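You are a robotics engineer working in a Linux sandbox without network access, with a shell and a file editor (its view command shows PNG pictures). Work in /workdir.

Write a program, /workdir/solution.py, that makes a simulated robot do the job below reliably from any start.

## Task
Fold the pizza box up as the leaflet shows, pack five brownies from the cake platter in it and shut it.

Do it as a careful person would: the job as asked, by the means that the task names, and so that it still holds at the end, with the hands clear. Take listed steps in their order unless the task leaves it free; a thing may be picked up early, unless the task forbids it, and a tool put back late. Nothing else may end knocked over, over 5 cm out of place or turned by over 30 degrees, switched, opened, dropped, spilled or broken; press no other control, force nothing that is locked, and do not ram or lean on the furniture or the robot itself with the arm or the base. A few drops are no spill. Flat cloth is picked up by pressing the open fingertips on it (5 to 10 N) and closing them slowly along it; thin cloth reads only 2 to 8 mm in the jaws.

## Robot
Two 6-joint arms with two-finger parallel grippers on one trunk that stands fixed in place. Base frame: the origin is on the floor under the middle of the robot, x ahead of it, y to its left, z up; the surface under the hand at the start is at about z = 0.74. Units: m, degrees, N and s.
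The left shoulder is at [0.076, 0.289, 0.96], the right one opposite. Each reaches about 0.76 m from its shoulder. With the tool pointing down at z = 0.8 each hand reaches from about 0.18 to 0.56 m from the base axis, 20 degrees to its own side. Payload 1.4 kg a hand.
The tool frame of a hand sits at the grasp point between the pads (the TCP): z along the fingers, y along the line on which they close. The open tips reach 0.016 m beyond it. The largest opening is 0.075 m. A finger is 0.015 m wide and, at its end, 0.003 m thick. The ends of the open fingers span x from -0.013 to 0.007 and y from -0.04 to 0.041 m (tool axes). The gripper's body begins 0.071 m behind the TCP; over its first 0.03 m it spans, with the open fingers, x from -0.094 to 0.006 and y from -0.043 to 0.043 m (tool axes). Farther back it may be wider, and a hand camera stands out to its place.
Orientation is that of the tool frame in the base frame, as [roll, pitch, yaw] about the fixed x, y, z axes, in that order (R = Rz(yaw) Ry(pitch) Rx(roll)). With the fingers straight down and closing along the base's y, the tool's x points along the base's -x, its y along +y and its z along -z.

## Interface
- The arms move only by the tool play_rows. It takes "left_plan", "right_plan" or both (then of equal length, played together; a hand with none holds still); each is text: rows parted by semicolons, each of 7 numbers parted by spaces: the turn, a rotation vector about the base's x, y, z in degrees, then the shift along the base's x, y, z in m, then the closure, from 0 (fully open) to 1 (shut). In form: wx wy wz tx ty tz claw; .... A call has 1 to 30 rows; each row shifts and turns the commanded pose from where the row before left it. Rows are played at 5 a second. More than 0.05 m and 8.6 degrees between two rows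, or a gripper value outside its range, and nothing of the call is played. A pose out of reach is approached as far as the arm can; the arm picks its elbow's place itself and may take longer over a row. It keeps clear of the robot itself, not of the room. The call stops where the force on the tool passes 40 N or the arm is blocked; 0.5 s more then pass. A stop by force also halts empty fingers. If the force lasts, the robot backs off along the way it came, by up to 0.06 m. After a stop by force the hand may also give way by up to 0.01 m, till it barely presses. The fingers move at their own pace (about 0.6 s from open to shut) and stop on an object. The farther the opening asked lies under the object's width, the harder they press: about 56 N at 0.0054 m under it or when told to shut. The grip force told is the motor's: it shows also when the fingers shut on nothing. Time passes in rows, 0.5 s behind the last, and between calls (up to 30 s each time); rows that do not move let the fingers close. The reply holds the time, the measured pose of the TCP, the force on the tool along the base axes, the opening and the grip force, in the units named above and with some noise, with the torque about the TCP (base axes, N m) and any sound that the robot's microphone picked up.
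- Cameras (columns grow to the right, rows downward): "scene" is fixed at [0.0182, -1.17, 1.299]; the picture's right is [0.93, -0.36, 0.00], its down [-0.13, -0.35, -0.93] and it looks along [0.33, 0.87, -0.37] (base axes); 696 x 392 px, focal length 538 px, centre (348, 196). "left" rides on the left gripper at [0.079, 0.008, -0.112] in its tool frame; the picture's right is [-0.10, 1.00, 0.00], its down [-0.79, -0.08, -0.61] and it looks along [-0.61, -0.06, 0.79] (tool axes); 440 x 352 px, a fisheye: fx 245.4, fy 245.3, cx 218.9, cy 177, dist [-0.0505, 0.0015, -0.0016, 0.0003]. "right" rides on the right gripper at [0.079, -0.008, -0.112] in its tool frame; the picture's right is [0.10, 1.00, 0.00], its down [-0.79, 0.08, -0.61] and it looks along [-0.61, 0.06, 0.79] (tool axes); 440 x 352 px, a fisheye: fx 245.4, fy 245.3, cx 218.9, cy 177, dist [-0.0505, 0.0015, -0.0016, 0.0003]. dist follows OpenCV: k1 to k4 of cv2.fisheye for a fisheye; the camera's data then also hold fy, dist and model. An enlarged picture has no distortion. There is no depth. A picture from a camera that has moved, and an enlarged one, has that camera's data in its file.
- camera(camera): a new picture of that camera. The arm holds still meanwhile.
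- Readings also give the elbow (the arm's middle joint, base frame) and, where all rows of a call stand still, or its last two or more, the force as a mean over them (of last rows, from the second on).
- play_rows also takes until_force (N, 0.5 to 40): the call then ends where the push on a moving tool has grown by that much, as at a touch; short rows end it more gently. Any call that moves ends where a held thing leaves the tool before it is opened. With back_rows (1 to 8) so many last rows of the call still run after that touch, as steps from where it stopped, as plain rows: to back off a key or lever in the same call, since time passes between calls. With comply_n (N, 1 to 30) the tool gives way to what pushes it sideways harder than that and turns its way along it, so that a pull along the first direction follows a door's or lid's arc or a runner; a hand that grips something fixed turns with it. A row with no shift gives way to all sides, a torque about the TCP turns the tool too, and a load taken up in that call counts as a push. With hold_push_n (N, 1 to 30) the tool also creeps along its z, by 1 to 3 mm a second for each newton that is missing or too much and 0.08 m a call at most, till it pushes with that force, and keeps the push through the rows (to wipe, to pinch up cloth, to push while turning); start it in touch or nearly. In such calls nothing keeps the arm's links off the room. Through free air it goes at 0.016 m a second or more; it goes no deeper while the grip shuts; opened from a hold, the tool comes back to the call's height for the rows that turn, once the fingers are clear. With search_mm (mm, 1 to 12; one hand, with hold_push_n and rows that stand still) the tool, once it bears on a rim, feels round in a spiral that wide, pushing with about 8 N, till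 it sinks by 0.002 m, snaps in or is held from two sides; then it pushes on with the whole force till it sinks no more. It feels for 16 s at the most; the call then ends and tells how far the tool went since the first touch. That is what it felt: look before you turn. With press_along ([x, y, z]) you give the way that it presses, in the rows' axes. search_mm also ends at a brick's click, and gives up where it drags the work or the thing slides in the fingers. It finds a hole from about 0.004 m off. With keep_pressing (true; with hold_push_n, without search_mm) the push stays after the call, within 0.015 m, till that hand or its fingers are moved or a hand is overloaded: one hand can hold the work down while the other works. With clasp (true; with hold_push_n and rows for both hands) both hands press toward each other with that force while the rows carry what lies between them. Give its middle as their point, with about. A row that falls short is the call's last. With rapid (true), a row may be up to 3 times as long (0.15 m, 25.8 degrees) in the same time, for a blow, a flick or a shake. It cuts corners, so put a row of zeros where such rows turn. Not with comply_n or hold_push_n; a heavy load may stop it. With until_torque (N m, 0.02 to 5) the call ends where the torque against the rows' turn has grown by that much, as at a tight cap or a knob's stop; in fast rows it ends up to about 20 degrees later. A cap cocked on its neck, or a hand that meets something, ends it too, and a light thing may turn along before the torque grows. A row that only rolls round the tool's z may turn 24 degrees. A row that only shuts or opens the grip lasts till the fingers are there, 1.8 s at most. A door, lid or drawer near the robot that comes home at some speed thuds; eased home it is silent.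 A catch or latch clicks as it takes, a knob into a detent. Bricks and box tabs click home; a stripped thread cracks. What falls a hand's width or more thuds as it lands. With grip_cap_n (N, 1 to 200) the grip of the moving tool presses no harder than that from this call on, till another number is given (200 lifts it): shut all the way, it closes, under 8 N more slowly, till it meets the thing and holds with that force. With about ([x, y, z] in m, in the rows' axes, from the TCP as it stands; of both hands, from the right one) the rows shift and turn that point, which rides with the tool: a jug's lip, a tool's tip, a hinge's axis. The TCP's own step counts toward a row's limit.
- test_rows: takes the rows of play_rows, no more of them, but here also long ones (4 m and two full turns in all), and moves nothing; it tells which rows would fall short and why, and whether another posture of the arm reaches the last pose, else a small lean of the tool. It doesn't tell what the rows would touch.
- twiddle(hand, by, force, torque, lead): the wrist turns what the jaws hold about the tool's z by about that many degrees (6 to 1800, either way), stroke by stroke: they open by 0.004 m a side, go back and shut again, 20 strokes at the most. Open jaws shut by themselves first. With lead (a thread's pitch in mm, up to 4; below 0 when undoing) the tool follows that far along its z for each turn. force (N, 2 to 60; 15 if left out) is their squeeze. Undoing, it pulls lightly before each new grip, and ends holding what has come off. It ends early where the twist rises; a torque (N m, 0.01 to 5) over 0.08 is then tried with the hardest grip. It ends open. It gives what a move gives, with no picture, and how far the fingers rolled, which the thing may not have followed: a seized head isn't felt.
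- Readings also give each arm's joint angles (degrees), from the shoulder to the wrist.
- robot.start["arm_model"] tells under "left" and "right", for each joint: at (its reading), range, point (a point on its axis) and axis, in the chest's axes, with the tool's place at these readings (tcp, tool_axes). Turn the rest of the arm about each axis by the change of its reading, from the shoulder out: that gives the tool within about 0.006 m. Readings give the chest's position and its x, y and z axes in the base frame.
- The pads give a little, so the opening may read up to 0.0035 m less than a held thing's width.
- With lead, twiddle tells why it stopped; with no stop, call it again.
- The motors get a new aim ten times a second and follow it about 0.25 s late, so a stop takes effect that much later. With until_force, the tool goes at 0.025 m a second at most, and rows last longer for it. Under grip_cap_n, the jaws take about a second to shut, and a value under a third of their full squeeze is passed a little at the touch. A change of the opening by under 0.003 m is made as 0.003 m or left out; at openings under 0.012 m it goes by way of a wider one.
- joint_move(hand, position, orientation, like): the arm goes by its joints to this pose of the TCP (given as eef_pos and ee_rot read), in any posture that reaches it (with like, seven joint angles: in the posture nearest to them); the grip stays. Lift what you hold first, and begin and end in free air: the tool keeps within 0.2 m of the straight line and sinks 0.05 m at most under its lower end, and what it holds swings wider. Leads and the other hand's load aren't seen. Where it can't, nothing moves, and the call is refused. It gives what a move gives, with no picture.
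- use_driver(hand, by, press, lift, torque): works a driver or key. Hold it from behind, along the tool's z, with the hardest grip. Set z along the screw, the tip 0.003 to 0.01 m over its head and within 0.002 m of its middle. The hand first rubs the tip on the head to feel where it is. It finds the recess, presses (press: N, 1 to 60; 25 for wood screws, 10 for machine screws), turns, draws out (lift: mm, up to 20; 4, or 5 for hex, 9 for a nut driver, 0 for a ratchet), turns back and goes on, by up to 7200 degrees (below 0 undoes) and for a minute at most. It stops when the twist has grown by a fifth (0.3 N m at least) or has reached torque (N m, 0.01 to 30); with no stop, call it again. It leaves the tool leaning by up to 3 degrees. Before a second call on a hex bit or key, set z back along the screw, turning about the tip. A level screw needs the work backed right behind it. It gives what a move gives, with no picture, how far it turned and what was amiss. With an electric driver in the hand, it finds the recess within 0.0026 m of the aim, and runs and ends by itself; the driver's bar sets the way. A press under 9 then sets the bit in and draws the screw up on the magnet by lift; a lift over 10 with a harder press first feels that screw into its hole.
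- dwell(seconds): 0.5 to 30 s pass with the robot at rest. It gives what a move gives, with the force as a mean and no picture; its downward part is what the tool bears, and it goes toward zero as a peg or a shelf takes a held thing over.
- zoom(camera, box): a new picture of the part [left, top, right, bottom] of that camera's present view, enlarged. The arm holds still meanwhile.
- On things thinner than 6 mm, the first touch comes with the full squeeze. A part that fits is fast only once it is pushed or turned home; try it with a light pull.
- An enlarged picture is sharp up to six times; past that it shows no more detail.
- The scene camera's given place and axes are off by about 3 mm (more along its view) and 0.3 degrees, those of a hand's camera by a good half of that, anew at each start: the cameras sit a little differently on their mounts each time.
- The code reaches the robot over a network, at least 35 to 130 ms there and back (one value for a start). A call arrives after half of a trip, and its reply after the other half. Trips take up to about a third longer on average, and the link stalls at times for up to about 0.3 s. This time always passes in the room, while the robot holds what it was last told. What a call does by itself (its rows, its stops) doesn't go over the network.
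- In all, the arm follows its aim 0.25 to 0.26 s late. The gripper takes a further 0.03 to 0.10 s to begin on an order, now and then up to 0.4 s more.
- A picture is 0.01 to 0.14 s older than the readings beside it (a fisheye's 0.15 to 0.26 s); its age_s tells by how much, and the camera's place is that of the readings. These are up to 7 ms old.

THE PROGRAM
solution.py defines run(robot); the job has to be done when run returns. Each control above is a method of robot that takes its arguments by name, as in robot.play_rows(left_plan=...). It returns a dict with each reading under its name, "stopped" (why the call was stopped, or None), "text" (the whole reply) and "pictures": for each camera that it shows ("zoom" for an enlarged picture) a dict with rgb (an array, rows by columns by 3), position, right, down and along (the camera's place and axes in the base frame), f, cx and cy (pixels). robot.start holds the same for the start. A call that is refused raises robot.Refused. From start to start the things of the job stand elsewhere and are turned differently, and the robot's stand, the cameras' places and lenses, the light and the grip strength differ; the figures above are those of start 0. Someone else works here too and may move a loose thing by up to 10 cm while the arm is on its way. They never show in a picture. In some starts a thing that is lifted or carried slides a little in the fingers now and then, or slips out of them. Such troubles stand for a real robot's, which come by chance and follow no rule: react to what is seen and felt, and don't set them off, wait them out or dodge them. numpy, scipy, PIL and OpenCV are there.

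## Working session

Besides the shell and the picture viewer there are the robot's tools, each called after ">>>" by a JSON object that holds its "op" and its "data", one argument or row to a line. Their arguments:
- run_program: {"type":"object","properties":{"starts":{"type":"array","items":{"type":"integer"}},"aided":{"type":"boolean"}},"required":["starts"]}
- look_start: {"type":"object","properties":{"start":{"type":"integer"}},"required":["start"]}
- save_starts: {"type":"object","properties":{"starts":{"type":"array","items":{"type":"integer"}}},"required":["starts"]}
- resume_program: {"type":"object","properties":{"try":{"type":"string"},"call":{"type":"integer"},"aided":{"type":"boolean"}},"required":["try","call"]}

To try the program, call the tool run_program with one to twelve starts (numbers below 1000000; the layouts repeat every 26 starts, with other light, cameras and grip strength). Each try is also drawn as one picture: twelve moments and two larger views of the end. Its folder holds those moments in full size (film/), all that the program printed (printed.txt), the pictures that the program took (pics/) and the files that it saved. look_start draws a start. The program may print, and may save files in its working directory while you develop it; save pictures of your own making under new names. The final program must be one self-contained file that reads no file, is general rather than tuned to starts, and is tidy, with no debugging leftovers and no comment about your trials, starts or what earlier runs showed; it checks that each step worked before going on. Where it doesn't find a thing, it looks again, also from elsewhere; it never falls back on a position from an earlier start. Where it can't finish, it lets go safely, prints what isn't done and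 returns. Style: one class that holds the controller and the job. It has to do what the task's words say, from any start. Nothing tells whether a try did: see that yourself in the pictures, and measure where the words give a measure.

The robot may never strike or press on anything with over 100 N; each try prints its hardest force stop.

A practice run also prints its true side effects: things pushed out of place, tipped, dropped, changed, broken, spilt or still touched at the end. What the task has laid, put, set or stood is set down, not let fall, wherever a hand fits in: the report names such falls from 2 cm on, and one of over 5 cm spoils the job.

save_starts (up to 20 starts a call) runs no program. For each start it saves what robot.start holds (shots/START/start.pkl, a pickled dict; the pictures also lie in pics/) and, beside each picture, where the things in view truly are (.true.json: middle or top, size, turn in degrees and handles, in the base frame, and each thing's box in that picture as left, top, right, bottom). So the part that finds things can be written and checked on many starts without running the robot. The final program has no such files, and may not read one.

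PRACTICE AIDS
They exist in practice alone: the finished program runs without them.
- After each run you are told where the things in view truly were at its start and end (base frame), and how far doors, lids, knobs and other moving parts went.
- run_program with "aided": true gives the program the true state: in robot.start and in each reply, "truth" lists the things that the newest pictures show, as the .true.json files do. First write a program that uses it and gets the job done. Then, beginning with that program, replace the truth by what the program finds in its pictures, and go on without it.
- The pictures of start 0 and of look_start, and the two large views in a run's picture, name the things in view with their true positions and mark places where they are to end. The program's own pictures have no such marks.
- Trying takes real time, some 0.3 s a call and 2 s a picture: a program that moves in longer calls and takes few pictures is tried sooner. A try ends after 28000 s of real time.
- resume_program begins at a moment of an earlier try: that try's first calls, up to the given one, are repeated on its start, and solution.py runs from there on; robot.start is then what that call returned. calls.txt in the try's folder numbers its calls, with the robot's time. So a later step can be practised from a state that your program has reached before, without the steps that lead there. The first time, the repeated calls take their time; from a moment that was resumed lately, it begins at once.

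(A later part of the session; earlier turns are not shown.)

```bash
cd /workdir; cat src/a_head.py src/b_see.py
```

```text
"""Fold a pizza box from its flat blank, pack five brownies in it and shut it.

Frames: "base" is the robot's frame. The "box" frame sits on the table under the middle of the box's floor,
with X across the box (away from the robot), Y toward its front wall and Z up. Lengths are in m, forces in N,
angles in degrees except in the arm's joints and in the estimator's state, which are in radians.
"""
import re
from collections import namedtuple
from functools import partial
from itertools import product

import cv2
import numpy as np
from scipy.ndimage import map_coordinates
from scipy.spatial.transform import Rotation

HANDS = ('left', 'right')
OTHER = {'left': 'right', 'right': 'left'}
X, Y, Z = np.eye(3)
TABLE = 0.74
CARD = 0.003
OPEN = 0.075
TIP = np.array([-0.001, 0, 0.016])      # between the fingers' ends, in the tool frame
NONE = np.zeros(3)


# ---------------------------------------------------------------- rotations

def vec(*values):
    return np.array(values, float)


def spin(rotvec):
    """Rotation matrix of a rotation vector in radians. Like the functions of the arms, it also takes stacks."""
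    rotvec = np.asarray(rotvec, float)
    return Rotation.from_rotvec(rotvec.reshape(-1, 3)).as_matrix().reshape(*rotvec.shape, 3)


def turn(axis, degrees):
    return spin(np.radians(degrees)[..., None] * axis)


def apply(matrix, vector):
    return (matrix @ vector[..., None])[..., 0]


def undo(matrix):
    return np.swapaxes(matrix, -1, -2)


def rotvec_of(matrix):
    return Rotation.from_matrix(matrix).as_rotvec()


def cos(degrees):
    return np.cos(np.radians(degrees))


def sin(degrees):
    return np.sin(np.radians(degrees))


def attitude(yaw=0, pitch=0, roll=0):
    """Tool pointing down. At yaw 0 it closes along Y, with its camera toward -X; pitch swings the tips to +X."""
    return turn(Z, yaw) @ turn(Y, -pitch) @ turn(X, roll) @ np.diag([-1.0, 1.0, -1.0])


# ---------------------------------------------------------------- the arms

UPPER_ARM, FOREARM, WRIST, ELBOW_BEND = 0.264, 0.25224, 0.074, np.radians(13.76)
WRIST_TO_TCP = vec(0.044, 0, 0.1663)
JOINT_RANGE = np.radians([[-148, 148], [-88, 118], [2, 175], [-88, 88], [-88, 88], [-118, 118]])
STIFFNESS = vec(80, 80, 80, 10, 10, 10)                    # of the motors, N m / rad
BORNE = np.triu(np.ones((6, 6))) * vec(0, 1.5, 1.0, 0.45, 0.4, 0.8)      # the links' masses that each joint bears
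FLEX = 0.07                                                # of the links, as a share of the motors' give
MOST_STRAIN = 0.084                                        # a command farther from the tool counts as a blocked arm
FRICTION_LAG = np.radians([0.2, 0.6, 0.5, 0.3, 0.4, 0.35])
# The robot keeps the commanded hand (these points of it, in the tool frame) away from a ledge of its trunk.
HULL = np.array([[x, side * y, z] for side in (-1, 1) for x, y, z in (
    (0.004, 0.04, 0.012), (0.004, 0.05, -0.03), (-0.035, 0.054, -0.029), (-0.093, 0.06, -0.063), (0.004, 0.061, -0.058),
    (-0.092, 0.023, -0.095), (0.004, 0.035, -0.104), (0.042, 0.003, -0.135), (0.097, 0.002, -0.124), (-0.052, 0.036, -0.203))])
LEDGE = vec(0, 0, 0.8295), vec(0.144, 1, 0.0255)           # its middle and half size
LEDGE_GAP = 0.024
CORNERS = np.array([corner for corner in product((-1, 0, 1), repeat=3) if corner.count(0) < 2])


# Middles and half sizes of the boxes round a hand, in its tool frame, that the other arm is kept out of.
BULK = (np.array([[-0.0365, 0, -0.039], [-0.045, 0, -0.1325], [0.0625, 0, -0.1325]]),
        np.array([[0.0485, 0.024, 0.051], [0.055, 0.055, 0.0525], [0.0525, 0.015, 0.0275]]))


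def outside(points, middle, half):
    """How far points are from a box."""
    x, y, z = (np.abs(points[..., k] - middle[..., k]) - half[..., k] for k in range(3))
    return np.sqrt(sum(np.maximum(part, 0) ** 2 for part in (x, y, z))) + np.minimum(np.maximum(np.maximum(x, y), z), 0)


def finger_faces(width):
    """The wedge that holds both fingers, in the tool frame: outward normals and their distances."""
    normals = np.array([[0, 0, 1], [1, 0, 0], [-1, 0, 0.6], [0, 1, 0.2], [0, -1, 0.2], [0, 0, -1]])
    lengths = np.linalg.norm(normals, axis=1)
    return normals / lengths[:, None], vec(0.016, 0.007, 0.0196, width / 2 + 0.0062, width / 2 + 0.0062, 0.071) / lengths


def forward(root, q):
    """TCP position and orientation, Jacobian, the joints' torque from the arm's weight, and the forearm's ends."""
    q = np.moveaxis(q, -1, 0)[..., None]
    swing = spin(q[0] * Z)
    outward, across, up = swing[..., 0], swing[..., 1], swing[..., 2]
    shoulder = root + 0.02 * outward
    elbow = shoulder + UPPER_ARM * (np.sin(q[1]) * outward + np.cos(q[1]) * Z)
    slope = q[1] + q[2] - ELBOW_BEND
    wrist = elbow + FOREARM * (np.sin(slope) * outward + np.cos(slope) * Z)
    link = swing @ spin((q[1] + q[2] + q[3]) * Y)
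    centre = wrist + WRIST * link[..., 2]
    tool = link @ spin(q[4] * X) @ spin(q[5] * Z)
    tcp = centre + tool @ WRIST_TO_TCP
    points = np.stack([shoulder - 0.02 * outward, shoulder, elbow, wrist, centre, centre], -2)
    axes = np.stack([up, across, across, across, link[..., 0], tool[..., 2]], -2)
    jacobian = undo(np.concatenate([np.cross(axes, tcp[..., None, :] - points), axes], -1))
    middles = np.stack([shoulder, (shoulder + elbow) / 2, (elbow + wrist) / 2, centre, centre, (centre + tcp) / 2], -2)
    moments = BORNE @ middles - BORNE.sum(1)[:, None] * points
    return tcp, tool, jacobian, (np.cross(moments, -9.8 * Z) * axes).sum(-1), points[..., 2:4, :]


def inverse(root, tcp, tool):
    """Joint angles for a TCP pose, and how many m of reach are to spare."""
    x, y, z = np.moveaxis(tcp - tool @ WRIST_TO_TCP - root, -1, 0)
    swing = np.arctan2(y, x)
    local = spin(-swing[..., None] * Z) @ tool
    pitch = np.arctan2(local[..., 0, 2], local[..., 2, 2]) % (2 * np.pi)
    out, up = np.hypot(x, y) - 0.02 - WRIST * np.sin(pitch), z - WRIST * np.cos(pitch)
    bend = np.arccos(np.clip((out ** 2 + up ** 2 - UPPER_ARM ** 2 - FOREARM ** 2) / (2 * UPPER_ARM * FOREARM), -1, 1))
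    shoulder = np.arctan2(out, up) - np.arctan2(FOREARM * np.sin(bend), UPPER_ARM + FOREARM * np.cos(bend))
    elbow = bend + ELBOW_BEND
    q = np.stack([swing, shoulder, elbow, pitch - shoulder - elbow, -np.arcsin(np.clip(local[..., 1, 2], -1, 1)),
                  np.arctan2(local[..., 1, 0], local[..., 1, 1])], -1)
    return q, UPPER_ARM + FOREARM - np.hypot(out, up)


# ---------------------------------------------------------------- the blank

Panel = namedtuple('Panel', 'parent hinge outward outline')


def make_panels():
    """The blank's panels as it lies flat, parents before their children."""
    def both(*half):
        return list(half) + [(-x, y) for x, y in half[::-1]]

    panels = {
        'floor': (None, (0, 0), (0, 1), both((0.0964, 0.1015), (0.0964, -0.1015))),
        'front wall': ('floor', (0, 0.1015), (0, 1), both((0.098, 0.1525), (0.098, 0.1015))),
        'wall top': ('front wall', (0, 0.1525), (0, 1), both((0.094, 0.1593), (0.094, 0.1525))),
        'inner wall': ('wall top', (0, 0.1593), (0, 1), both(
            (0.035, 0.2075), (0.037, 0.2105), (0.07, 0.2105), (0.072, 0.2075), (0.094, 0.2075), (0.094, 0.1593))),
        'back wall': ('floor', (0, -0.1015), (0, -1), both((0.097, -0.1015), (0.097, -0.1525))),
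        'lid': ('back wall', (0, -0.1525), (0, -1), both((0.0935, -0.1525), (0.0935, -0.3457))),
        'flap': ('lid', (0, -0.3457), (0, -1), both((0.088, -0.3457), (0.076, -0.3887))),
    }
    for side, k in (('far', 1), ('near', -1)):
        for name, parent, hinge, outward, outline in (
                ('side', 'floor', (0.0964, 0), (1, 0),
                 [(0.0964, 0.099), (0.148, 0.099), (0.148, -0.099), (0.0964, -0.099)]),
                ('front ear', side + ' side', (0.123, 0.098), (0, 1),
                 [(0.0995, 0.098), (0.0995, 0.1597), (0.136, 0.1597), (0.146, 0.14), (0.146, 0.098)]),
                ('back ear', side + ' side', (0.123, -0.098), (0, -1),
                 [(0.0995, -0.098), (0.0995, -0.157), (0.136, -0.157), (0.146, -0.137), (0.146, -0.098)]),
                ('wing', 'lid', (0.092, -0.265), (1, 0),
                 [(0.092, -0.159), (0.101, -0.1605), (0.109, -0.1655), (0.118, -0.1745), (0.1275, -0.1885),
                  (0.1355, -0.205), (0.1355, -0.322), (0.092, -0.34)])):
            panels[side + ' ' + name] = (parent, (k * hinge[0], hinge[1]), (k * outward[0], outward[1]),
                                         [(k * x, y) for x, y in outline])
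    return {name: Panel(parent, vec(*hinge, 0), vec(*outward, 0), np.c_[outline, np.zeros(len(outline))])
            for name, (parent, hinge, outward, outline) in panels.items()}


def make_rim(spacing=0.005):
    """Points along all the panels' edges: panel number, place, direction along and out of the edge."""
    rim = []
    for number, panel in enumerate(PANELS.values()):
        corners = panel.outline
        sense = np.sign(np.cross(corners, np.roll(corners, -1, 0)).sum())
        for a, b in zip(corners, np.roll(corners, -1, 0)):
            length = np.linalg.norm(b - a)
            count, along = int(length / spacing), (b - a) / length
            rim += [(number, a + (b - a) * (i + 0.5) / count, along, sense * np.cross(along, Z)) for i in range(count)]
    return [np.array(column) for column in zip(*rim)]


def make_stencils():
    """Each panel's shape on a grid of 1 mm, with the flat blank's origin at (400, 400)."""
    stencils = np.zeros((len(PANELS), 800, 800), np.uint8)
    for stencil, panel in zip(stencils, PANELS.values()):
        cv2.fillPoly(stencil, [np.round(panel.outline[:, :2] * 1000 + 400).astype(np.int32)], 1)
    return stencils.astype(bool)


def hangs_on(name, hinge):
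    return name is not None and (name == hinge or hangs_on(PANELS[name].parent, hinge))


PANELS = make_panels()
NAMES = list(PANELS)
HINGES = NAMES[1:]
MOVED_BY = np.array([[hangs_on(name, hinge) for hinge in HINGES] for name in NAMES])
RIM_PANEL, RIM_POINT, RIM_ALONG, RIM_OUT = make_rim()
STENCILS = make_stencils()


def fold_blank(angles):
    """Rotation and shift that take each panel from the flat blank into the box frame, for hinge angles in rad."""
    turns, shifts = [np.eye(3)], [CARD / 2 * Z]
    for name, angle in zip(HINGES, angles):
        panel = PANELS[name]
        parent = NAMES.index(panel.parent)
        local = spin(angle * np.cross(panel.outward, Z))
        turns.append(turns[parent] @ local)
        shifts.append(shifts[parent] + turns[parent] @ (panel.hinge - local @ panel.hinge))
    return np.array(turns), np.array(shifts)


def cast(shape, origin, rays):
    """How far along each ray the first panel is met, in units of the ray's length; inf where there is none."""
    nearest = np.full(len(rays), np.inf)
    for stencil, rotation, shift in zip(STENCILS, *shape):
        start, way = (origin - shift) @ rotation, rays @ rotation
        reach = -start[2] / np.where(np.abs(way[:, 2]) < 1e-9, 1e-9, way[:, 2])
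        cell = np.clip((start[:2] + reach[:, None] * way[:, :2]) * 1000 + 400.5, 0, 799).astype(int)
        nearest = np.where(stencil[cell[:, 1], cell[:, 0]] & (reach > 0), np.minimum(nearest, reach), nearest)
    return nearest


def outline_from(shape, eye):
    """The edge points that are seen from eye: panel number, place, direction along the edge, and whether the
    surroundings rather than more card lie behind them."""
    turns, shifts = shape[0][RIM_PANEL], shape[1][RIM_PANEL]
    point, along, out = (np.einsum('nij,nj->ni', turns, v) for v in (RIM_POINT, RIM_ALONG, RIM_OUT))
    point, normal = point + shifts, turns[:, :, 2]
    aside = np.cross(along, point - eye)
    aside *= (np.where((aside * out).sum(1) < 0, -1, 1) / np.linalg.norm(aside, axis=1))[:, None]
    distance = np.linalg.norm(point - eye, axis=1)
    margin = (0.001 + distance * 0.012)[:, None] * aside
    outside, inside = (cast(shape, eye, point + k * margin - eye) for k in (1, -1))
    gap = 0.012 / distance
    seen = (outside > 1 + gap) & (inside > 1 - gap) & np.isfinite(inside)
    point = point + CARD / 2 * np.sign((aside * normal).sum(1))[:, None] * normal
    return RIM_PANEL[seen], point[seen], aside[seen], along[seen], np.isinf(outside[seen])


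# ---------------------------------------------------------------- pictures

def project(picture, points):
    """Pixels of points that are given in the axes of a fisheye camera."""
    radius = np.hypot(points[..., 0], points[..., 1]) + 1e-12
    angle = np.arctan2(radius, points[..., 2])
    scale = angle * np.polyval([*picture['dist'][::-1], 1], angle ** 2) / radius
    return np.stack([picture['f'] * points[..., 0] * scale + picture['cx'],
                     picture['fy'] * points[..., 1] * scale + picture['cy']], -1)


def sample(image, pixels):
    return map_coordinates(image, [pixels[..., 1], pixels[..., 0]], order=1, cval=0)


def colour_planes(rgb):
    """Red minus blue, the same as a share of both, and brightness."""
    smooth = cv2.GaussianBlur(rgb.astype(np.float32), (0, 0), 0.7)
    red, blue = smooth[..., 0], smooth[..., 2]
    return red - blue, (red - blue) / (red + blue + 8), smooth.max(2)


def find_edges(planes, pixels, normals, reach):
    """Look along each normal for the step from card to its surroundings: offset, found, and open to view."""
    steps = np.arange(-reach - 3, reach + 3.01, 0.5)
    lines = pixels[:, None] + steps[:, None] * normals[:, None]
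    tint, warmth, light = (sample(plane, lines) for plane in planes)
    drop = tint[:, 4:-8] - tint[:, 8:-4]
    valid = (warmth[:, :-12] > 0.14) & (warmth[:, 12:] < 0.12) & (light[:, 12:] > DARK)
    best = (drop * valid * (1 - 0.3 * np.abs(steps[6:-6]) / reach)).argmax(1)
    rows, inner = np.arange(len(best)), np.clip(best, 1, drop.shape[1] - 2)
    before, peak, after = (drop[rows, inner + k] for k in (-1, 0, 1))
    offset = steps[inner + 6] + 0.5 * np.clip(0.5 * (before - after) / np.minimum(before - 2 * peak + after, -1e-3), -1, 1)
    middle = len(steps) // 2
    clear = (light[:, middle + 6] > DARK) & ((light[:, middle - 6] > DARK) | (warmth[:, middle - 6] > 0.14))
    return offset, valid[rows, inner] & (peak > 10) & (best == inner), clear


def find_fingertip(planes, pixel):
    """Apex of the dark finger that ends near pixel, or None unless it stands out against card all round."""
    left, top = np.round(pixel).astype(int) - 14
    _, warmth, light = (cv2.resize(plane[top:top + 28, left:left + 28], None, fx=4, fy=4) for plane in planes)
    ground, finger = np.median(light[:16]), np.percentile(light[-16:], 10)
    dark = light < (ground + finger) / 2
    if ground < finger + 60 or dark[:16].any() or np.mean(warmth[~dark] > 0.14) < 0.93:
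        return None
    labels = cv2.connectedComponents(dark.astype(np.uint8))[1]
    rows, columns = np.nonzero(labels == np.bincount(labels[dark]).argmax())
    return vec(left + (columns[rows < rows.min() + 4].mean() + 0.5) / 4 - 0.5, top + rows.min() / 4 - 0.5)


DARK = 75

# The estimator's state. Per arm: joint offsets, sag per N m, shift of its root, shift and turn of its camera.
ARM = {'left': slice(0, 21), 'right': slice(21, 42)}
ARM_SPREAD = np.r_[np.radians([2, 2, 2, 4, 3, 3]), 0, 0.002, 0.002, 0.008, 0.008, 0.004, [0.006] * 3, [0.002] * 3, [0.004] * 3]
BOX = slice(42, 45)                 # x, y and yaw of the box frame
FOLDS = slice(45, 59)               # the hinges' angles
WOBBLE = slice(59, 65)              # what the arm's model misses in a single picture
WOBBLE_SPREAD = np.r_[[0.001] * 3, [0.004] * 3]


class GiveUp(Exception):
    """The job cannot be carried on."""


Way = namedtuple('Way', 'tcp tool width wrench')                # a waypoint: true pose, opening, push on the world
Choice = namedtuple('Choice', 'cost hand phases')               # one way to do a step; phases() gives lists of waypoints
Brace = namedtuple('Brace', 'spot tool press')                  # how shut fingers hold the box down, in the box frame


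def stack(ways):
    return Way(*map(np.array, zip(*ways)))


def lifted(way, height):
    """The same pose, so much higher and touching nothing."""
    return way._replace(tcp=way.tcp + height * Z, wrench=0 * way.wrench)


class PizzaBoxJob:
    """Estimates where the box and the hands truly are, moves the soft arms, and does the job."""

    def __init__(self, robot):
        self.robot, self.reading = robot, robot.start
        self.root = {hand: vec(0.06, y, 0) + robot.start['chest position'] for hand, y in zip(HANDS, (0.3, -0.3))}
        self.state = np.zeros(WOBBLE.stop)
        self.state[BOX] = 0.4, 0, 0
        self.spread = np.diag(np.r_[ARM_SPREAD, ARM_SPREAD, 0.2, 0.2, 0.5, [0.003] * len(HINGES), WOBBLE_SPREAD] ** 2)
        self.sighted = set()
        self.lag = {hand: np.zeros(6) for hand in HANDS}
        self.aim, self.command, self.joints, self.bracing = {}, {}, {}, {}
        for hand in HANDS:
            self.rebase(hand, self.width(hand))

    # ------------------------------------------------------------ where things are

    def width(self, hand):
        return self.reading[hand + '_grip_width']

    def read_pose(self, hand):
        return (np.array(self.reading[hand + '_eef_pos']),
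                Rotation.from_euler('xyz', self.reading[hand + '_ee_rot'], degrees=True).as_matrix())

    def true_pose(self, hand, state=None, loaded=False):
        """The TCP's pose in the base frame, with the arm's errors taken out of the reading."""
        errors = (self.state if state is None else state)[ARM[hand]]
        q = inverse(self.root[hand], *self.read_pose(hand))[0]
        jacobian, weight = forward(self.root[hand], q)[2:4]
        q = q + errors[:6] + errors[6:12] * weight
        if loaded:
            q = q + FLEX * jacobian.T @ np.r_[self.reading[hand + '_contact_force'], self.reading[hand + '_ft_torque']] / STIFFNESS
        return forward(self.root[hand] + errors[12:15], q)[:2]

    def box_frame(self, state=None):
        x, y, yaw = (self.state if state is None else state)[BOX]
        return vec(x, y, TABLE), spin(yaw * Z)

    def in_box(self, hand, tip):
        """Where a point of the tool is in the box frame, and the tool's orientation there."""
        tcp, tool = self.true_pose(hand, loaded=True)
        origin, axes = self.box_frame()
        return (tcp + tool @ tip - origin) @ axes, axes.T @ tool

    def angle(self, hinge):
        return np.degrees(self.state[FOLDS][HINGES.index(hinge)])

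    def doubt(self, hinge):
        index = FOLDS.start + HINGES.index(hinge)
        return np.degrees(np.sqrt(self.spread[index, index]))

    def reset(self, index, value, spread):
        """Put a fresh guess in the place of a part of the state."""
        index = np.atleast_1d(np.arange(len(self.state))[index])
        self.state[index] = value
        self.spread[index, :] = self.spread[:, index] = 0
        self.spread[index, index] = np.square(spread)

    def expect(self, hinge, degrees, spread):
        self.reset(FOLDS.start + HINGES.index(hinge), np.radians(degrees), np.radians(spread))

    def disturb(self, shift=0.006, degrees=2):
        """The box has been touched and may have slid by about so much."""
        self.spread[BOX, BOX] += np.diag(vec(shift, shift, np.radians(degrees)) ** 2)
        self.spread[FOLDS, FOLDS] += np.diag(np.radians(1.5 * (self.state[FOLDS] > 0.1)) ** 2)

    def mount(self, hand, picture, state):
        """The camera's place and axes in the tool frame."""
        tcp, tool = self.read_pose(hand)
        errors = state[ARM[hand]]
        axes = tool.T @ np.stack([picture['right'], picture['down'], picture['along']], 1)
        return (picture['position'] - tcp) @ tool + errors[15:18], spin(errors[18:21]) @ axes

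    def eye(self, hand, picture, state):
        """The camera's place and axes in the base frame."""
        tcp, tool = self.true_pose(hand, state, loaded=np.any(self.aim[hand].wrench))
        place, axes = self.mount(hand, picture, state)
        return tcp + tool @ place + state[WOBBLE][:3], spin(state[WOBBLE][3:]) @ tool @ axes

    def eye_in_box(self, hand, picture, state):
        place, axes = self.eye(hand, picture, state)
        origin, box = self.box_frame(state)
        return (place - origin) @ box, box.T @ axes

    def slopes(self, function, state, hand):
        """Derivatives of a function of the state, by the entries that bear on this hand's camera."""
        value = function(state)
        result = np.zeros((len(value), len(state)))
        for index in np.r_[ARM[hand], BOX, WOBBLE]:
            nudged = state.copy()
            nudged[index] += 1e-5
            result[:, index] = (function(nudged) - value) / 1e-5
        return result

    def solve(self, state, slopes, misses, weights):
        """One step of the iterated Kalman filter: the state and spread that explain the misses at state."""
        information = slopes.T @ (slopes * weights[:, None])
        spread = np.linalg.solve(np.eye(len(state)) + self.spread @ information, self.spread)
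        step = spread @ (slopes.T @ (weights * (misses + slopes @ (state - self.state))))
        return self.state + step, (spread + spread.T) / 2

    def learn_fingertips(self, hand, picture):
        """Calibrate the camera's mount on the two fingertips, if both are seen against the card."""
        tips = np.array([[0.0058, side * (self.width(hand) / 2 + 0.002), 0.0148] for side in (-1, 1)])

        def pixels(state):
            place, axes = self.mount(hand, picture, state)
            return project(picture, (tips - place) @ axes).ravel()

        planes = colour_planes(picture['rgb'])
        found = [find_fingertip(planes, pixel) for pixel in pixels(self.state).reshape(2, 2)]
        if all(pixel is not None for pixel in found):
            misses = np.ravel(found) - pixels(self.state)
            if np.abs(misses).max() < 11:
                self.state, self.spread = self.solve(self.state, self.slopes(pixels, self.state, hand), misses,
                                                     1 / vec(2, 1, 2, 1) ** 2)

    def fit(self, hand, picture, state, reaches):
        """Fit the box's outline to a picture, from a first guess: state, spread, share and count of matches."""
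        planes = colour_planes(picture['rgb'])
        spread = self.spread
        for reach in reaches:
            place, axes = self.eye_in_box(hand, picture, state)
            shape = fold_blank(state[FOLDS])
            panel, point, aside, along, bare = outline_from(shape, place)
            panel, point, aside, along = panel[bare], point[bare], aside[bare], along[bare]
            pixel = project(picture, (point - place) @ axes)
            gradient = np.stack([project(picture, (point + 1e-5 * e - place) @ axes) - pixel for e in np.eye(3)], -1) / 1e-5
            normal = np.einsum('nij,nj->ni', gradient, along)[:, ::-1] * [-1, 1]
            normal *= (np.sign(np.einsum('ni,nij,nj->n', normal, gradient, aside)) / np.linalg.norm(normal, axis=1))[:, None]
            offset, found, clear = find_edges(planes, pixel, normal, reach)
            if found.sum() < 12:
                return state, spread, 0, 0
            pull = np.einsum('ni,nij->nj', normal, gradient)[found]
            panel, point, offset = panel[found], point[found], offset[found]

            def pose(trial):
                moved, turned = self.eye_in_box(hand, picture, trial)
                return np.r_[moved, rotvec_of(turned @ axes.T)]

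            slopes = -np.c_[pull, np.cross(point - place, pull)] @ self.slopes(pose, state, hand)
            for number, hinge in enumerate(HINGES):
                rotation, shift = shape[0][number + 1], shape[1][number + 1]
                swing = np.cross(rotation @ np.cross(PANELS[hinge].outward, Z), point - rotation @ PANELS[hinge].hinge - shift)
                slopes[:, FOLDS.start + number] = (pull * swing).sum(1) * MOVED_BY[panel, number]
            better = state
            for _ in range(3):
                left = offset - slopes @ (better - state)
                weights = 1 / (1 + (left / (reach / 4)) ** 2) / max(1.2, reach / 2) ** 2
                better, spread = self.solve(state, slopes, offset, weights)
            state = better
        matches = np.sum(np.abs(left) < 1.5)
        return state, spread, matches / max(np.sum(clear | found), 1), matches

    def from_above(self, hand, picture, height, corner, size, pitch):
        """The picture as laid on a level plane: rows run along the base's x and columns along its y."""
        place, axes = self.eye(hand, picture, self.state)
        rows, columns = np.indices(size)
        points = np.stack([corner[0] + rows * pitch, corner[1] + columns * pitch, np.full(size, TABLE + height)], -1)
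        pixels = project(picture, (points - place) @ axes).astype(np.float32)
        return cv2.remap(picture['rgb'], pixels[..., 0], pixels[..., 1], cv2.INTER_LINEAR)

    def search(self, hand, picture):
        """Guesses of the state, with the box wherever on the table its shape matches the picture best."""
        pitch, corner, half = 0.005, vec(-0.3, -0.85), 90
        _, warmth, light = colour_planes(self.from_above(hand, picture, CARD, corner, (280, 340), pitch))
        evidence = np.where(warmth > 0.13, 1, np.where(light > DARK, -1, 0)).astype(np.float32)
        eye = self.eye_in_box(hand, picture, self.state)[0]
        grid = np.stack([*(np.indices((2 * half + 1,) * 2) - half) * pitch, np.zeros((2 * half + 1,) * 2)], -1)
        shadow = np.isfinite(cast(fold_blank(self.state[FOLDS]), eye, grid.reshape(-1, 3) - eye))
        shadow = shadow.reshape(grid.shape[:2]).astype(np.float32)
        template = 2 * shadow - cv2.dilate(shadow, np.ones((9, 9)))
        guesses = []
        for yaw in range(-60, 61, 4):
            turned = cv2.warpAffine(template, cv2.getRotationMatrix2D((half, half), yaw, 1), template.shape)
            _, score, _, (column, row) = cv2.minMaxLoc(cv2.matchTemplate(evidence, turned, cv2.TM_CCORR))
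            guesses.append((score, *(corner + (vec(row, column) + half) * pitch), np.radians(yaw)))
        return max(guesses)[1:]

    def scan(self, hand, picture, state, hinge):
        """The state with this hinge at the angle whose silhouette agrees best with the picture."""
        _, warmth, light = colour_planes(picture['rgb'])
        place, axes = self.eye_in_box(hand, picture, state)
        index, moved = FOLDS.start + HINGES.index(hinge), MOVED_BY[RIM_PANEL, HINGES.index(hinge)]
        trials = np.repeat(state[None], 41, 0)
        trials[:, index] = np.maximum(self.state[index] + np.radians(self.doubt(hinge)) * np.linspace(-3, 3, 41), 0)
        shapes = [fold_blank(trial[FOLDS]) for trial in trials]
        owner, inset = RIM_PANEL[moved][::2], (RIM_POINT - 0.002 * RIM_OUT)[moved][::2]
        rays = np.concatenate([np.einsum('nij,nj->ni', turns[owner], inset) + shifts[owner] for turns, shifts in shapes]) - place
        pixels = project(picture, rays @ axes)
        evidence = np.where(sample(warmth, pixels) > 0.13, 1, np.where(sample(light, pixels) > DARK, -1, 0))
        scores = vec(*(evidence @ np.isfinite(cast(shape, place, rays)) for shape in shapes))
        return trials[np.argmax(scores - np.linspace(-3, 3, 41) ** 2)]

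    def observe(self, hand, picture):
        """Update the estimate from a picture. Tells whether the box was found in it."""
        self.reset(WOBBLE, 0, WOBBLE_SPREAD)
        kept = self.state.copy(), self.spread.copy()
        for anew in (True,) if hand not in self.sighted else (False, True):
            if anew:
                self.reset(BOX, self.search(hand, picture), vec(0.03, 0.03, 0.1))
            state = self.fit(hand, picture, self.state.copy(), (28, 20, 12, 7) if anew else (14, 8, 5))[0]
            for hinge in HINGES:
                if self.doubt(hinge) > 5:
                    state = self.scan(hand, picture, state, hinge)
            state, spread, share, matches = self.fit(hand, picture, state, (7, 4, 3, 3))
            self.match = share, matches, anew
            if share > 0.6 and matches > 40:
                self.state, self.spread = state, spread
                self.sighted.add(hand)
                return True
        self.state, self.spread = kept
        return False
```

```bash
cd /workdir; cat src/c_move.py src/d_job.py
```

```text
    def snap(self, hand):
        return self.robot.camera(camera=hand)['pictures'][hand]

    def look(self, hand):
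        """Find the box from where the hand is, or else from farther off."""
        side = 1 if hand == 'left' else -1
        for view in (None, (0.3, 0.1 * side, 0), (0.3, 0.25 * side, -40 * side), (0.3, -0.05 * side, -20 * side)):
            if view:
                self.let_go()
                self.glide(hand, Way(vec(*view[:2], TABLE + 0.23), attitude(view[2], -10), self.aim[hand].width, np.zeros(6)))
            picture = self.snap(hand)
            if self.observe(hand, picture):
                return picture
        raise GiveUp('the box is not to be seen')

    # ------------------------------------------------------------ what the arms can reach

    def way(self, point, tool, width, tip=TIP, force=NONE, at=None):
        """A waypoint, given in the box frame: the tool's point tip is there, and pushes with force (or at does)."""
        origin, axes = self.box_frame()
        tool = axes @ tool
        arm, force = np.broadcast_arrays(tool @ (tip if at is None else at), force @ axes.T)
        return Way(origin + point @ axes.T - tool @ tip, tool, width, np.concatenate([force, np.cross(arm, force)], -1))

    def carried(self, way, place):
        """The waypoint as it would be if the box stood at this place (x, y, yaw)."""
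        swing = spin((place[..., 2:] - self.state[BOX][2]) * Z)
        return Way(place * [1, 1, 0] + TABLE * Z + apply(swing, way.tcp - self.box_frame()[0]), swing @ way.tool, way.width,
                   np.concatenate([apply(swing, way.wrench[..., :3]), apply(swing, way.wrench[..., 3:])], -1))

    def motor_angles(self, hand, way):
        """The joints' readings at a waypoint, how far the command must lie beyond them, and the reach to spare."""
        errors = self.state[ARM[hand]]
        q, spare = inverse(self.root[hand] + errors[12:15], way.tcp, way.tool)
        jacobian, weight = forward(self.root[hand], q)[2:4]
        give = apply(undo(jacobian), way.wrench) / STIFFNESS
        strain = np.linalg.norm(apply(jacobian[..., :3, :], give), axis=-1)
        give = give * (MOST_STRAIN / np.maximum(strain, MOST_STRAIN))[..., None]
        return q - errors[:6] - errors[6:12] * weight + FLEX * give, give, np.minimum(spare - 0.004, 0.4 * (0.125 - strain))

    def margin(self, hand, way):
        """How far a waypoint is within the arm's limits, in degrees of its joints or in mm."""
        q, give, spare = self.motor_angles(hand, way)
        tcp, tool = forward(self.root[hand], q + give)[:2]
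        hull = tcp[..., None, :] + HULL @ undo(tool)
        ledge = (outside(hull, *LEDGE) - LEDGE_GAP - 0.012 * (np.abs(hull[..., 1]) > 0.22)).min(-1)
        joints = [np.minimum(a - JOINT_RANGE[:, 0], JOINT_RANGE[:, 1] - a).min(-1) for a in (q, q + give)]
        elbow = np.minimum(q, q + give)[..., 2] - ELBOW_BEND - np.radians(8)
        return np.minimum(1000 * np.minimum(spare, ledge), np.degrees(np.min([elbow, *joints], 0)))

    def occupied(self, hand, way, commanded=False):
        """The room that an arm takes up at a waypoint, as the robot reckons it."""
        q, give, _ = self.motor_angles(hand, way)
        tcp, tool, *_, forearm = forward(self.root[hand], q + give * commanded)
        halves = BULK[1] + np.asarray(way.width)[..., None, None] * np.outer(X, Y / 2)
        corners = (BULK[0][:, None] + halves[..., None, :] * CORNERS).reshape(*halves.shape[:-2], -1, 3)
        shares = np.linspace(0.4, 1, 4)
        return tcp, tool, halves, tcp[..., None, :] + corners @ undo(tool), np.c_[1 - shares, shares] @ forearm

    @staticmethod
    def between(one, other):
        """The gap in mm between two arms, each as occupied gives it."""
        gaps = [np.linalg.norm(one[4][..., None, :] - other[4][..., None, :, :], axis=-1).min((-1, -2)) - 0.09]
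        for (tcp, tool, halves, _, _), (*_, corners, forearm) in ((one, other), (other, one)):
            for points, radius in ((corners, 0), (forearm, 0.04)):
                local = (points - tcp[..., None, :]) @ tool
                gaps += [outside(local, middle, halves[..., k, None, :]).min(-1) - radius for k, middle in enumerate(BULK[0])]
        return 1000 * np.min(gaps, 0)

    def leeway(self, way, points):
        """The gap in mm between a hand at a waypoint and points that are given in the box frame."""
        origin, axes = self.box_frame()
        local = (origin + np.r_[points, [-Z]] @ axes.T - way.tcp[..., None, :]) @ way.tool
        body = np.minimum(outside(local, vec(-0.044, 0, -0.13), vec(0.05, 0.06, 0.07)),
                          outside(local, vec(0.05, 0, -0.125), vec(0.05, 0.02, 0.025)))
        local[..., 1] = np.abs(np.abs(local[..., 1]) - np.asarray(way.width)[..., None] / 2)
        normals, distances = finger_faces(0)
        return 1000 * np.minimum((local @ normals.T - distances).max(-1), body).min(-1)

    # ------------------------------------------------------------ moving the arms

    def rebase(self, hand, width, stopped=False):
        """Take the arm's present pose as the start of its next move."""
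        q = inverse(self.root[hand], *self.read_pose(hand))[0]
        beyond = self.lag[hand]
        if stopped:
            felt = np.r_[self.reading[hand + '_contact_force'], self.reading[hand + '_ft_torque']]
            beyond = -forward(self.root[hand], q)[2].T @ felt / STIFFNESS
        self.joints[hand], self.command[hand] = q, forward(self.root[hand], q + beyond)[:2]
        self.aim[hand] = Way(*self.true_pose(hand), width, np.zeros(6))

    def row_count(self, hand, way, step, by_joints):
        ends = sum(self.motor_angles(hand, stack([self.aim[hand], way]))[:2])
        tcp, tool = forward(self.root[hand], ends)[:2]
        swing = np.abs(ends[1] - ends[0]).max() / 0.23 if by_joints else np.linalg.norm(rotvec_of(tool[1] @ tool[0].T)) / 0.115
        return int(max(np.linalg.norm(tcp[1] - tcp[0]) / step, swing)) + 1

    def row(self, hand, way, share, by_joints):
        """The row that goes on to this share of the leg to a waypoint. It allows for the joints' give and friction."""
        start = self.aim[hand]
        tcp, width, wrench = (start[k] + share * (way[k] - start[k]) for k in (0, 2, 3))
        if by_joints:
            first, last = sum(self.motor_angles(hand, stack([start, way]))[:2])
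            q, give = first + (last - first) * (1 - np.cos(np.pi * share) + 2 * share) / 4, 0
        else:
            tool = spin(share * rotvec_of(way.tool @ start.tool.T)) @ start.tool
            q, give, _ = self.motor_angles(hand, Way(tcp, tool, width, wrench))
        self.lag[hand] = np.clip(self.lag[hand] + 3 * (q - self.joints[hand]), -FRICTION_LAG, FRICTION_LAG)
        (from_tcp, from_tool), (tcp, tool) = self.command[hand], forward(self.root[hand], q + give + self.lag[hand])[:2]
        self.joints[hand], self.command[hand] = q, (tcp, tool)
        return np.r_[np.degrees(rotvec_of(tool @ from_tool.T)), tcp - from_tcp, np.clip(1 - width / OPEN, 0, 1)]

    def move(self, plans, step=0.035, still=0, by_joints=False, **options):
        """Play each hand's waypoints, in step with the other's. Tells whether they were played to their end."""
        rows = []
        for leg in range(max(map(len, plans.values()))):
            ends = {hand: ways[min(leg, len(ways) - 1)] for hand, ways in plans.items()}
            count = max(self.row_count(hand, end, step, by_joints) for hand, end in ends.items())
            for share in np.arange(1, count + 1) / count:
                row = np.array([self.row(hand, end, share, by_joints) for hand, end in ends.items()])
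                size = max(np.linalg.norm(row[:, :3], axis=1).max() / 8.5, np.linalg.norm(row[:, 3:6], axis=1).max() / 0.049)
                parts = int(size / (3 if by_joints else 1)) + 1
                rows += [row / ([parts] * 6 + [1])] * parts
            self.aim.update(ends)
        rows += [rows[-1] * ([0] * 6 + [1])] * still
        if by_joints:
            options['rapid'] = True
        for first in range(0, len(rows), 30):
            texts = {hand + '_plan': ';'.join(' '.join('%.5f' % value for value in row[number]) for row in rows[first:first + 30])
                     for number, hand in enumerate(plans)}
            self.reading = self.robot.play_rows(**texts, **options)
            if self.reading['stopped'] or 'out of reach' in self.reading['text']:
                for hand in plans:
                    self.rebase(hand, self.aim[hand].width, stopped=True)
                return False
        return True

    def settle(self, plans, tolerance=0.002, **options):
        """Move through free air, and correct the last pose till it is met. Tells whether it nearly is."""
        self.move(plans, still=1, **options)
        for attempt in range(3):
            for hand, ways in plans.items():
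                self.rebase(hand, ways[-1].width)
            miss = max(np.linalg.norm(self.aim[hand].tcp - ways[-1].tcp) for hand, ways in plans.items())
            if miss < tolerance or attempt == 2:
                return miss < max(tolerance, 0.005)
            self.move({hand: ways[-1:] for hand, ways in plans.items()}, still=1)

    def glide(self, hand, way, tolerance=0.02, **others):
        """Travel to a waypoint in free air, over the top of the box; the other hand travels along or makes room."""
        other, start = OTHER[hand], self.aim[hand]
        if not others and other not in self.bracing:
            path = stack([end._replace(tcp=tcp) for end in (start, way) for tcp in np.linspace(start.tcp, way.tcp, 6)[2:]])
            if self.between(self.occupied(hand, path), self.occupied(other, self.aim[other])).min() < 15:
                self.park(other)
        return self.settle({name: self.over_the_box(name, end) for name, end in {hand: way, **others}.items()},
                           tolerance, step=0.06, by_joints=True)

    def over_the_box(self, hand, way):
        height = TABLE + max(0.045 + self.rim()[:, 2].max(), 0.075)
        return [lifted(end, max(height - end.tcp[2], 0)) for end in (self.aim[hand], way) if end.tcp[2] < height - 0.01] + [way]

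    def park(self, hand):
        spot = Way(vec(0.3, 0.45 if hand == 'left' else -0.45, TABLE + 0.24), attitude(), OPEN, np.zeros(6))
        if np.linalg.norm(self.aim[hand].tcp - spot.tcp) > 0.03:
            self.settle({hand: self.over_the_box(hand, spot)}, 0.03, step=0.06, by_joints=True)

    # ------------------------------------------------------------ laying the box ready for a step

    def survey(self):
        """Find the blank, and calibrate both arms on it from several sides."""
        for hand in HANDS:
            self.reset(BOX, self.search(hand, self.reading['pictures'][hand]), vec(0.03, 0.03, 0.1))
        for hand, side in zip(HANDS, (1, -1)):
            self.park(OTHER[hand])
            middle = self.state[BOX][1] - 0.09
            for x, y, height, yaw, pitch in ((0.3, 0.05, 0.24, 0, -15), (0.33, 0.17, 0.16, -80, 0), (0.36, 0.05, 0.1, 35, 5)):
                self.glide(hand, Way(vec(x, np.clip(middle * side + y, -0.03, 0.35) * side, TABLE + height),
                                     attitude(yaw * side, pitch), OPEN, np.zeros(6)))
                self.learn_fingertips(hand, self.look(hand))
        self.nearest = self.state[BOX][0] - 0.06       # the table is known only where the blank has lain

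    def rim(self, hinge=None, angle=None):
        """Points on the edges of all panels, in the box frame; a hinge may be supposed to stand at another angle."""
        folds = self.state[FOLDS].copy()
        if hinge:
            folds[HINGES.index(hinge)] = np.radians(angle)
        turns, shifts = fold_blank(folds)
        return apply(turns[RIM_PANEL], RIM_POINT) + shifts[RIM_PANEL]

    def obstacles(self, hinge=None):
        """Points on the raised panels that stay where they are, and points that the hinge's panels pass through."""
        moved = MOVED_BY[RIM_PANEL, HINGES.index(hinge)] if hinge else np.zeros(len(RIM_PANEL), bool)
        fixed = self.rim()[~moved]
        swept = [self.rim(hinge, angle)[moved][::3] for angle in range(15, 170, 15) if hinge and hinge != 'wall top']
        return fixed[fixed[:, 2] > 0.008][::2], np.concatenate([np.zeros((0, 3))] + swept)

    def brace_way(self, brace, force=NONE):
        return self.way(brace.spot, brace.tool, 0, force=force - brace.press * Z)

    def braces(self, hand, spots, press, obstacles):
        """The ways in which a hand can press on one of the spots without touching the obstacles, and their costs."""
        side = 1 if hand == 'right' else -1
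        x, y, yaw, pitch, roll = np.array([(*spot, yaw, *tilt) for spot, yaw, tilt in product(
            spots, (0, 45, -45, 90, -90), ((0, 0), (18, 0), (0, 18), (18, 18), (32, 10), (0, 30)))]).T
        found = Brace(np.c_[x, y, np.full(len(x), CARD)], turn(Y, -pitch) @ turn(X, side * roll) @ attitude(side * yaw), press)
        gap = self.leeway(self.brace_way(found), obstacles)
        fits = gap >= min(gap.max(), 6)
        cost = 0.015 * np.abs(yaw) + 0.08 * np.hypot(pitch, roll) + 0.3 * np.maximum(14 - gap, 0)
        return Brace(found.spot[fits], found.tool[fits], press), cost[fits]

    def room(self, places):
        """How many mm the box would have to spare at these places, toward the platter and the table's edge."""
        rim = self.rim()[::2]
        far = (rim[:, 0] * np.cos(places[:, 2:]) - rim[:, 1] * np.sin(places[:, 2:]) - 0.008 * (rim[:, 2] > 0.012)).max(1)
        return 1000 * np.minimum(self.platter_edge - far - places[:, 0], places[:, 0] - self.nearest + 0.01)

    def plan(self, choices, places, effort, spots, press, hinge):
        """The best of the places, the choices and the other hand's braces, and the least margin that goes with them."""
        def worth(margin):
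            return np.minimum(np.minimum(margin, 14), 3 * margin)

        fixed, swept = self.obstacles(hinge)
        room, holders, best = self.room(places), {}, (-np.inf,)
        for choice in choices:
            phases, other = choice.phases(), OTHER[choice.hand]
            ways = stack(phases[0][:1] + [way for phase in phases[1:] for way in phase[::-6][::-1]])
            there = self.carried(ways, places[:, None])
            fingers = there.tcp + TIP[2] * there.tool[..., 2] + (ways.width[:, None] / 2 + 0.005) * np.abs(there.tool[..., 1])
            platter = 1000 * (self.platter_edge - fingers[..., 0] + 0.5 * np.maximum(fingers[..., 2] - TABLE - 0.03, 0))
            margin = np.minimum(self.margin(choice.hand, there), platter).min(1)
            margin = np.minimum(np.minimum(margin, room), self.leeway(ways, fixed).min() + 3)
            cost = effort + choice.cost
            if (worth(margin) - cost).max() <= best[0] + (4 if press else 0):
                continue
            brace = None
            if press:
                if other not in holders:
                    options, costs = self.braces(other, spots, press, np.r_[fixed, swept])
                    holders[other] = options, costs, self.margin(other, self.carried(self.brace_way(options), places[:, None]))
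                options, costs, reach = holders[other]
                likely = places[np.argmax(worth(np.minimum(margin, reach.max(1))) - cost)]
                worker = self.occupied(choice.hand, self.carried(Way(*(part[:, None] for part in ways)), likely), True)
                holder = self.carried(self.brace_way(options), likely)
                gap = np.min([*self.between(worker, self.occupied(other, holder)),
                              *self.between(worker, self.occupied(other, holder, True)),
                              *self.between([part[[0, -1]] for part in worker], self.occupied(other, lifted(holder, 0.09)))], 0)
                origin, axes = self.box_frame()
                twist = np.abs(np.cross(ways.tcp[:, None] - origin - options.spot @ axes.T, ways.wrench[:, None, :3])[..., 2]).max(0)
                if other in self.bracing:
                    held = self.bracing[other]
                    costs = costs + 3 * np.any((options.spot != held.spot) | np.any(options.tool != held.tool, -1), -1)
                margin, cost = np.minimum(np.minimum(margin[:, None], reach), gap + 4), cost[:, None] + costs + 4 * twist
            index = np.unravel_index(np.argmax(worth(margin) - cost), margin.shape)
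            if press:
                brace = Brace(options.spot[index[1]], options.tool[index[1]], press)
            best = max(best, (worth(margin[index]) - cost[index], margin[index], index[0], choice, brace), key=lambda entry: entry[0])
        return best[1:]

    def arrange(self, choices, spots=(), press=0, hinge=None, elsewhere=False):
        """Pick one of the choices, slide the box to where that is in reach, and bring the hands to their posts."""
        for attempt in range(4):
            here = self.state[BOX].copy()
            places = np.array([here, *product(np.arange(self.platter_edge - 0.11, self.nearest, -0.012),
                                              (0, 0.05, 0.1, 0.15), np.radians([0, -6, 6]))])[:None if attempt < 3 else 1]
            away = np.abs(places - here)
            effort = (away @ [30, 10, 0] + np.abs(places - [0, 0.08, 0]) @ [0, 10, 12] + 7) * np.any(away, 1)
            effort += 40 * (away[:, 0] < 0.012) * (elsewhere and attempt == 0)
            margin, index, choice, brace = self.plan(choices, places[:1], effort[:1], spots, press, hinge)
            if margin < (3 if attempt else 9) or effort[0]:
                margin, index, choice, brace = self.plan(choices, places, effort, spots, press, hinge)
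            if index == 0:
                break
            self.slide_box(places[index])
        if margin < -8:
            raise GiveUp('there is no place on the table where the box can be worked on')
        other = OTHER[choice.hand]
        if not (brace and other in self.bracing and all(map(np.array_equal, brace, self.bracing[other]))):
            self.let_go()
        self.glide(choice.hand, choice.phases()[0][0])
        if brace and not self.bracing:
            self.brace(other, brace)
        self.look(choice.hand)
        return choice

    def brace(self, hand, brace):
        """Bring the shut fingers down on the box and press."""
        way = self.brace_way(brace)
        if self.settle({hand: self.over_the_box(hand, lifted(way, 0.02))}, 0.006, step=0.06, by_joints=True):
            self.move({hand: [lifted(way, height) for height in (0.012, 0.006, 0)]
                       + [way._replace(wrench=share * way.wrench) for share in (0.15, 0.35, 0.65, 1)]})
            self.bracing[hand] = brace

    def let_go(self):
        """Lift the hand that holds the box down, if one does."""
        for hand in list(self.bracing):
            del self.bracing[hand]
            way = self.aim[hand]._replace(tcp=self.true_pose(hand, loaded=True)[0])
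            self.settle({hand: [self.aim[hand]._replace(wrench=0.4 * way.wrench), lifted(way, 0.006), lifted(way, 0.1)]}, 0.03)
            self.disturb(0.002, 0.5)

    def push(self, hand, ways, **options):
        """Move a hand against the box, while the hand that holds it down pushes back."""
        plans, other = {hand: ways}, OTHER[hand]
        if other in self.bracing:
            held, forces = self.aim[other], stack(ways).wrench[:, :3] * [-0.6, -0.6, 0] - self.bracing[other].press * Z
            plans[other] = [held._replace(wrench=np.r_[force, np.cross(held.tool @ TIP, force)]) for force in forces]
        return self.move(plans, **options)

    def slide_box(self, place):
        """Slide the box to a place (x, y, yaw) with a finger of each hand on it."""
        self.let_go()
        start, braces = self.state[BOX].copy(), {}
        for hand, rows in (('left', (0.13, 0.04) if self.angle('wall top') < 4 else (0.04, 0)), ('right', (-0.24, -0.19))):
            options, costs = self.braces(hand, list(product((0, -0.04, 0.04), rows)), 12, self.obstacles()[0])
            margins = self.margin(hand, self.carried(self.brace_way(options), np.array([[start], [place]]))).min(0)
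            best = np.argmax(np.minimum(margins, 14) - costs + 20 * np.abs(options.spot[:, 1] + 0.09))
            braces[hand] = Brace(options.spot[best], options.tool[best], 9)

        def touch(hand, height=0.0, force=NONE):
            return self.way(braces[hand].spot + height * Z, braces[hand].tool, 0, force=force)

        def touching():
            return {hand: brace._replace(spot=self.in_box(hand, TIP)[0] * [1, 1, 0] + CARD * Z) for hand, brace in braces.items()}

        self.glide('left', touch('left', 0.025), 0.008, right=touch('right', 0.025))
        self.move({hand: [touch(hand, *step) for step in ((0.014,), (0.007,), (0,), (0, -4 * Z), (0, -9 * Z))] for hand in HANDS})
        braces = touching()
        count = int(np.linalg.norm((place - start) * [1, 1, 0.25]) / 0.015) + 2
        plans, pulls = {hand: [] for hand in HANDS}, {}
        for share in np.arange(1, count + 1) / count:
            self.state[BOX] = start + share * (place - start)
            for hand in HANDS:
                heading = np.r_[(place - start)[:2], 0] @ self.box_frame()[1] + (place - start)[2] * np.cross(Z, braces[hand].spot)
                pulls[hand] = 5 * heading / (np.linalg.norm(heading) + 0.002)
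                plans[hand].append(self.brace_way(braces[hand], pulls[hand]))
        self.move(plans, still=1)
        for _ in range(2):
            short = {hand: braces[hand].spot - brace.spot for hand, brace in touching().items()}
            if max(map(np.linalg.norm, short.values())) > 0.004:
                pulls = {hand: pulls[hand] + 200 * short[hand] for hand in HANDS}
                self.move({hand: [self.brace_way(braces[hand], pulls[hand])] for hand in HANDS}, still=1)
        braces = touching()
        self.settle({hand: [touch(hand, force=-6 * Z), touch(hand, 0.005), touch(hand, 0.11)._replace(width=OPEN)]
                     for hand in HANDS}, 0.02)
        self.disturb(0.01, 3)
        for hand in HANDS:
            self.look(hand)
```

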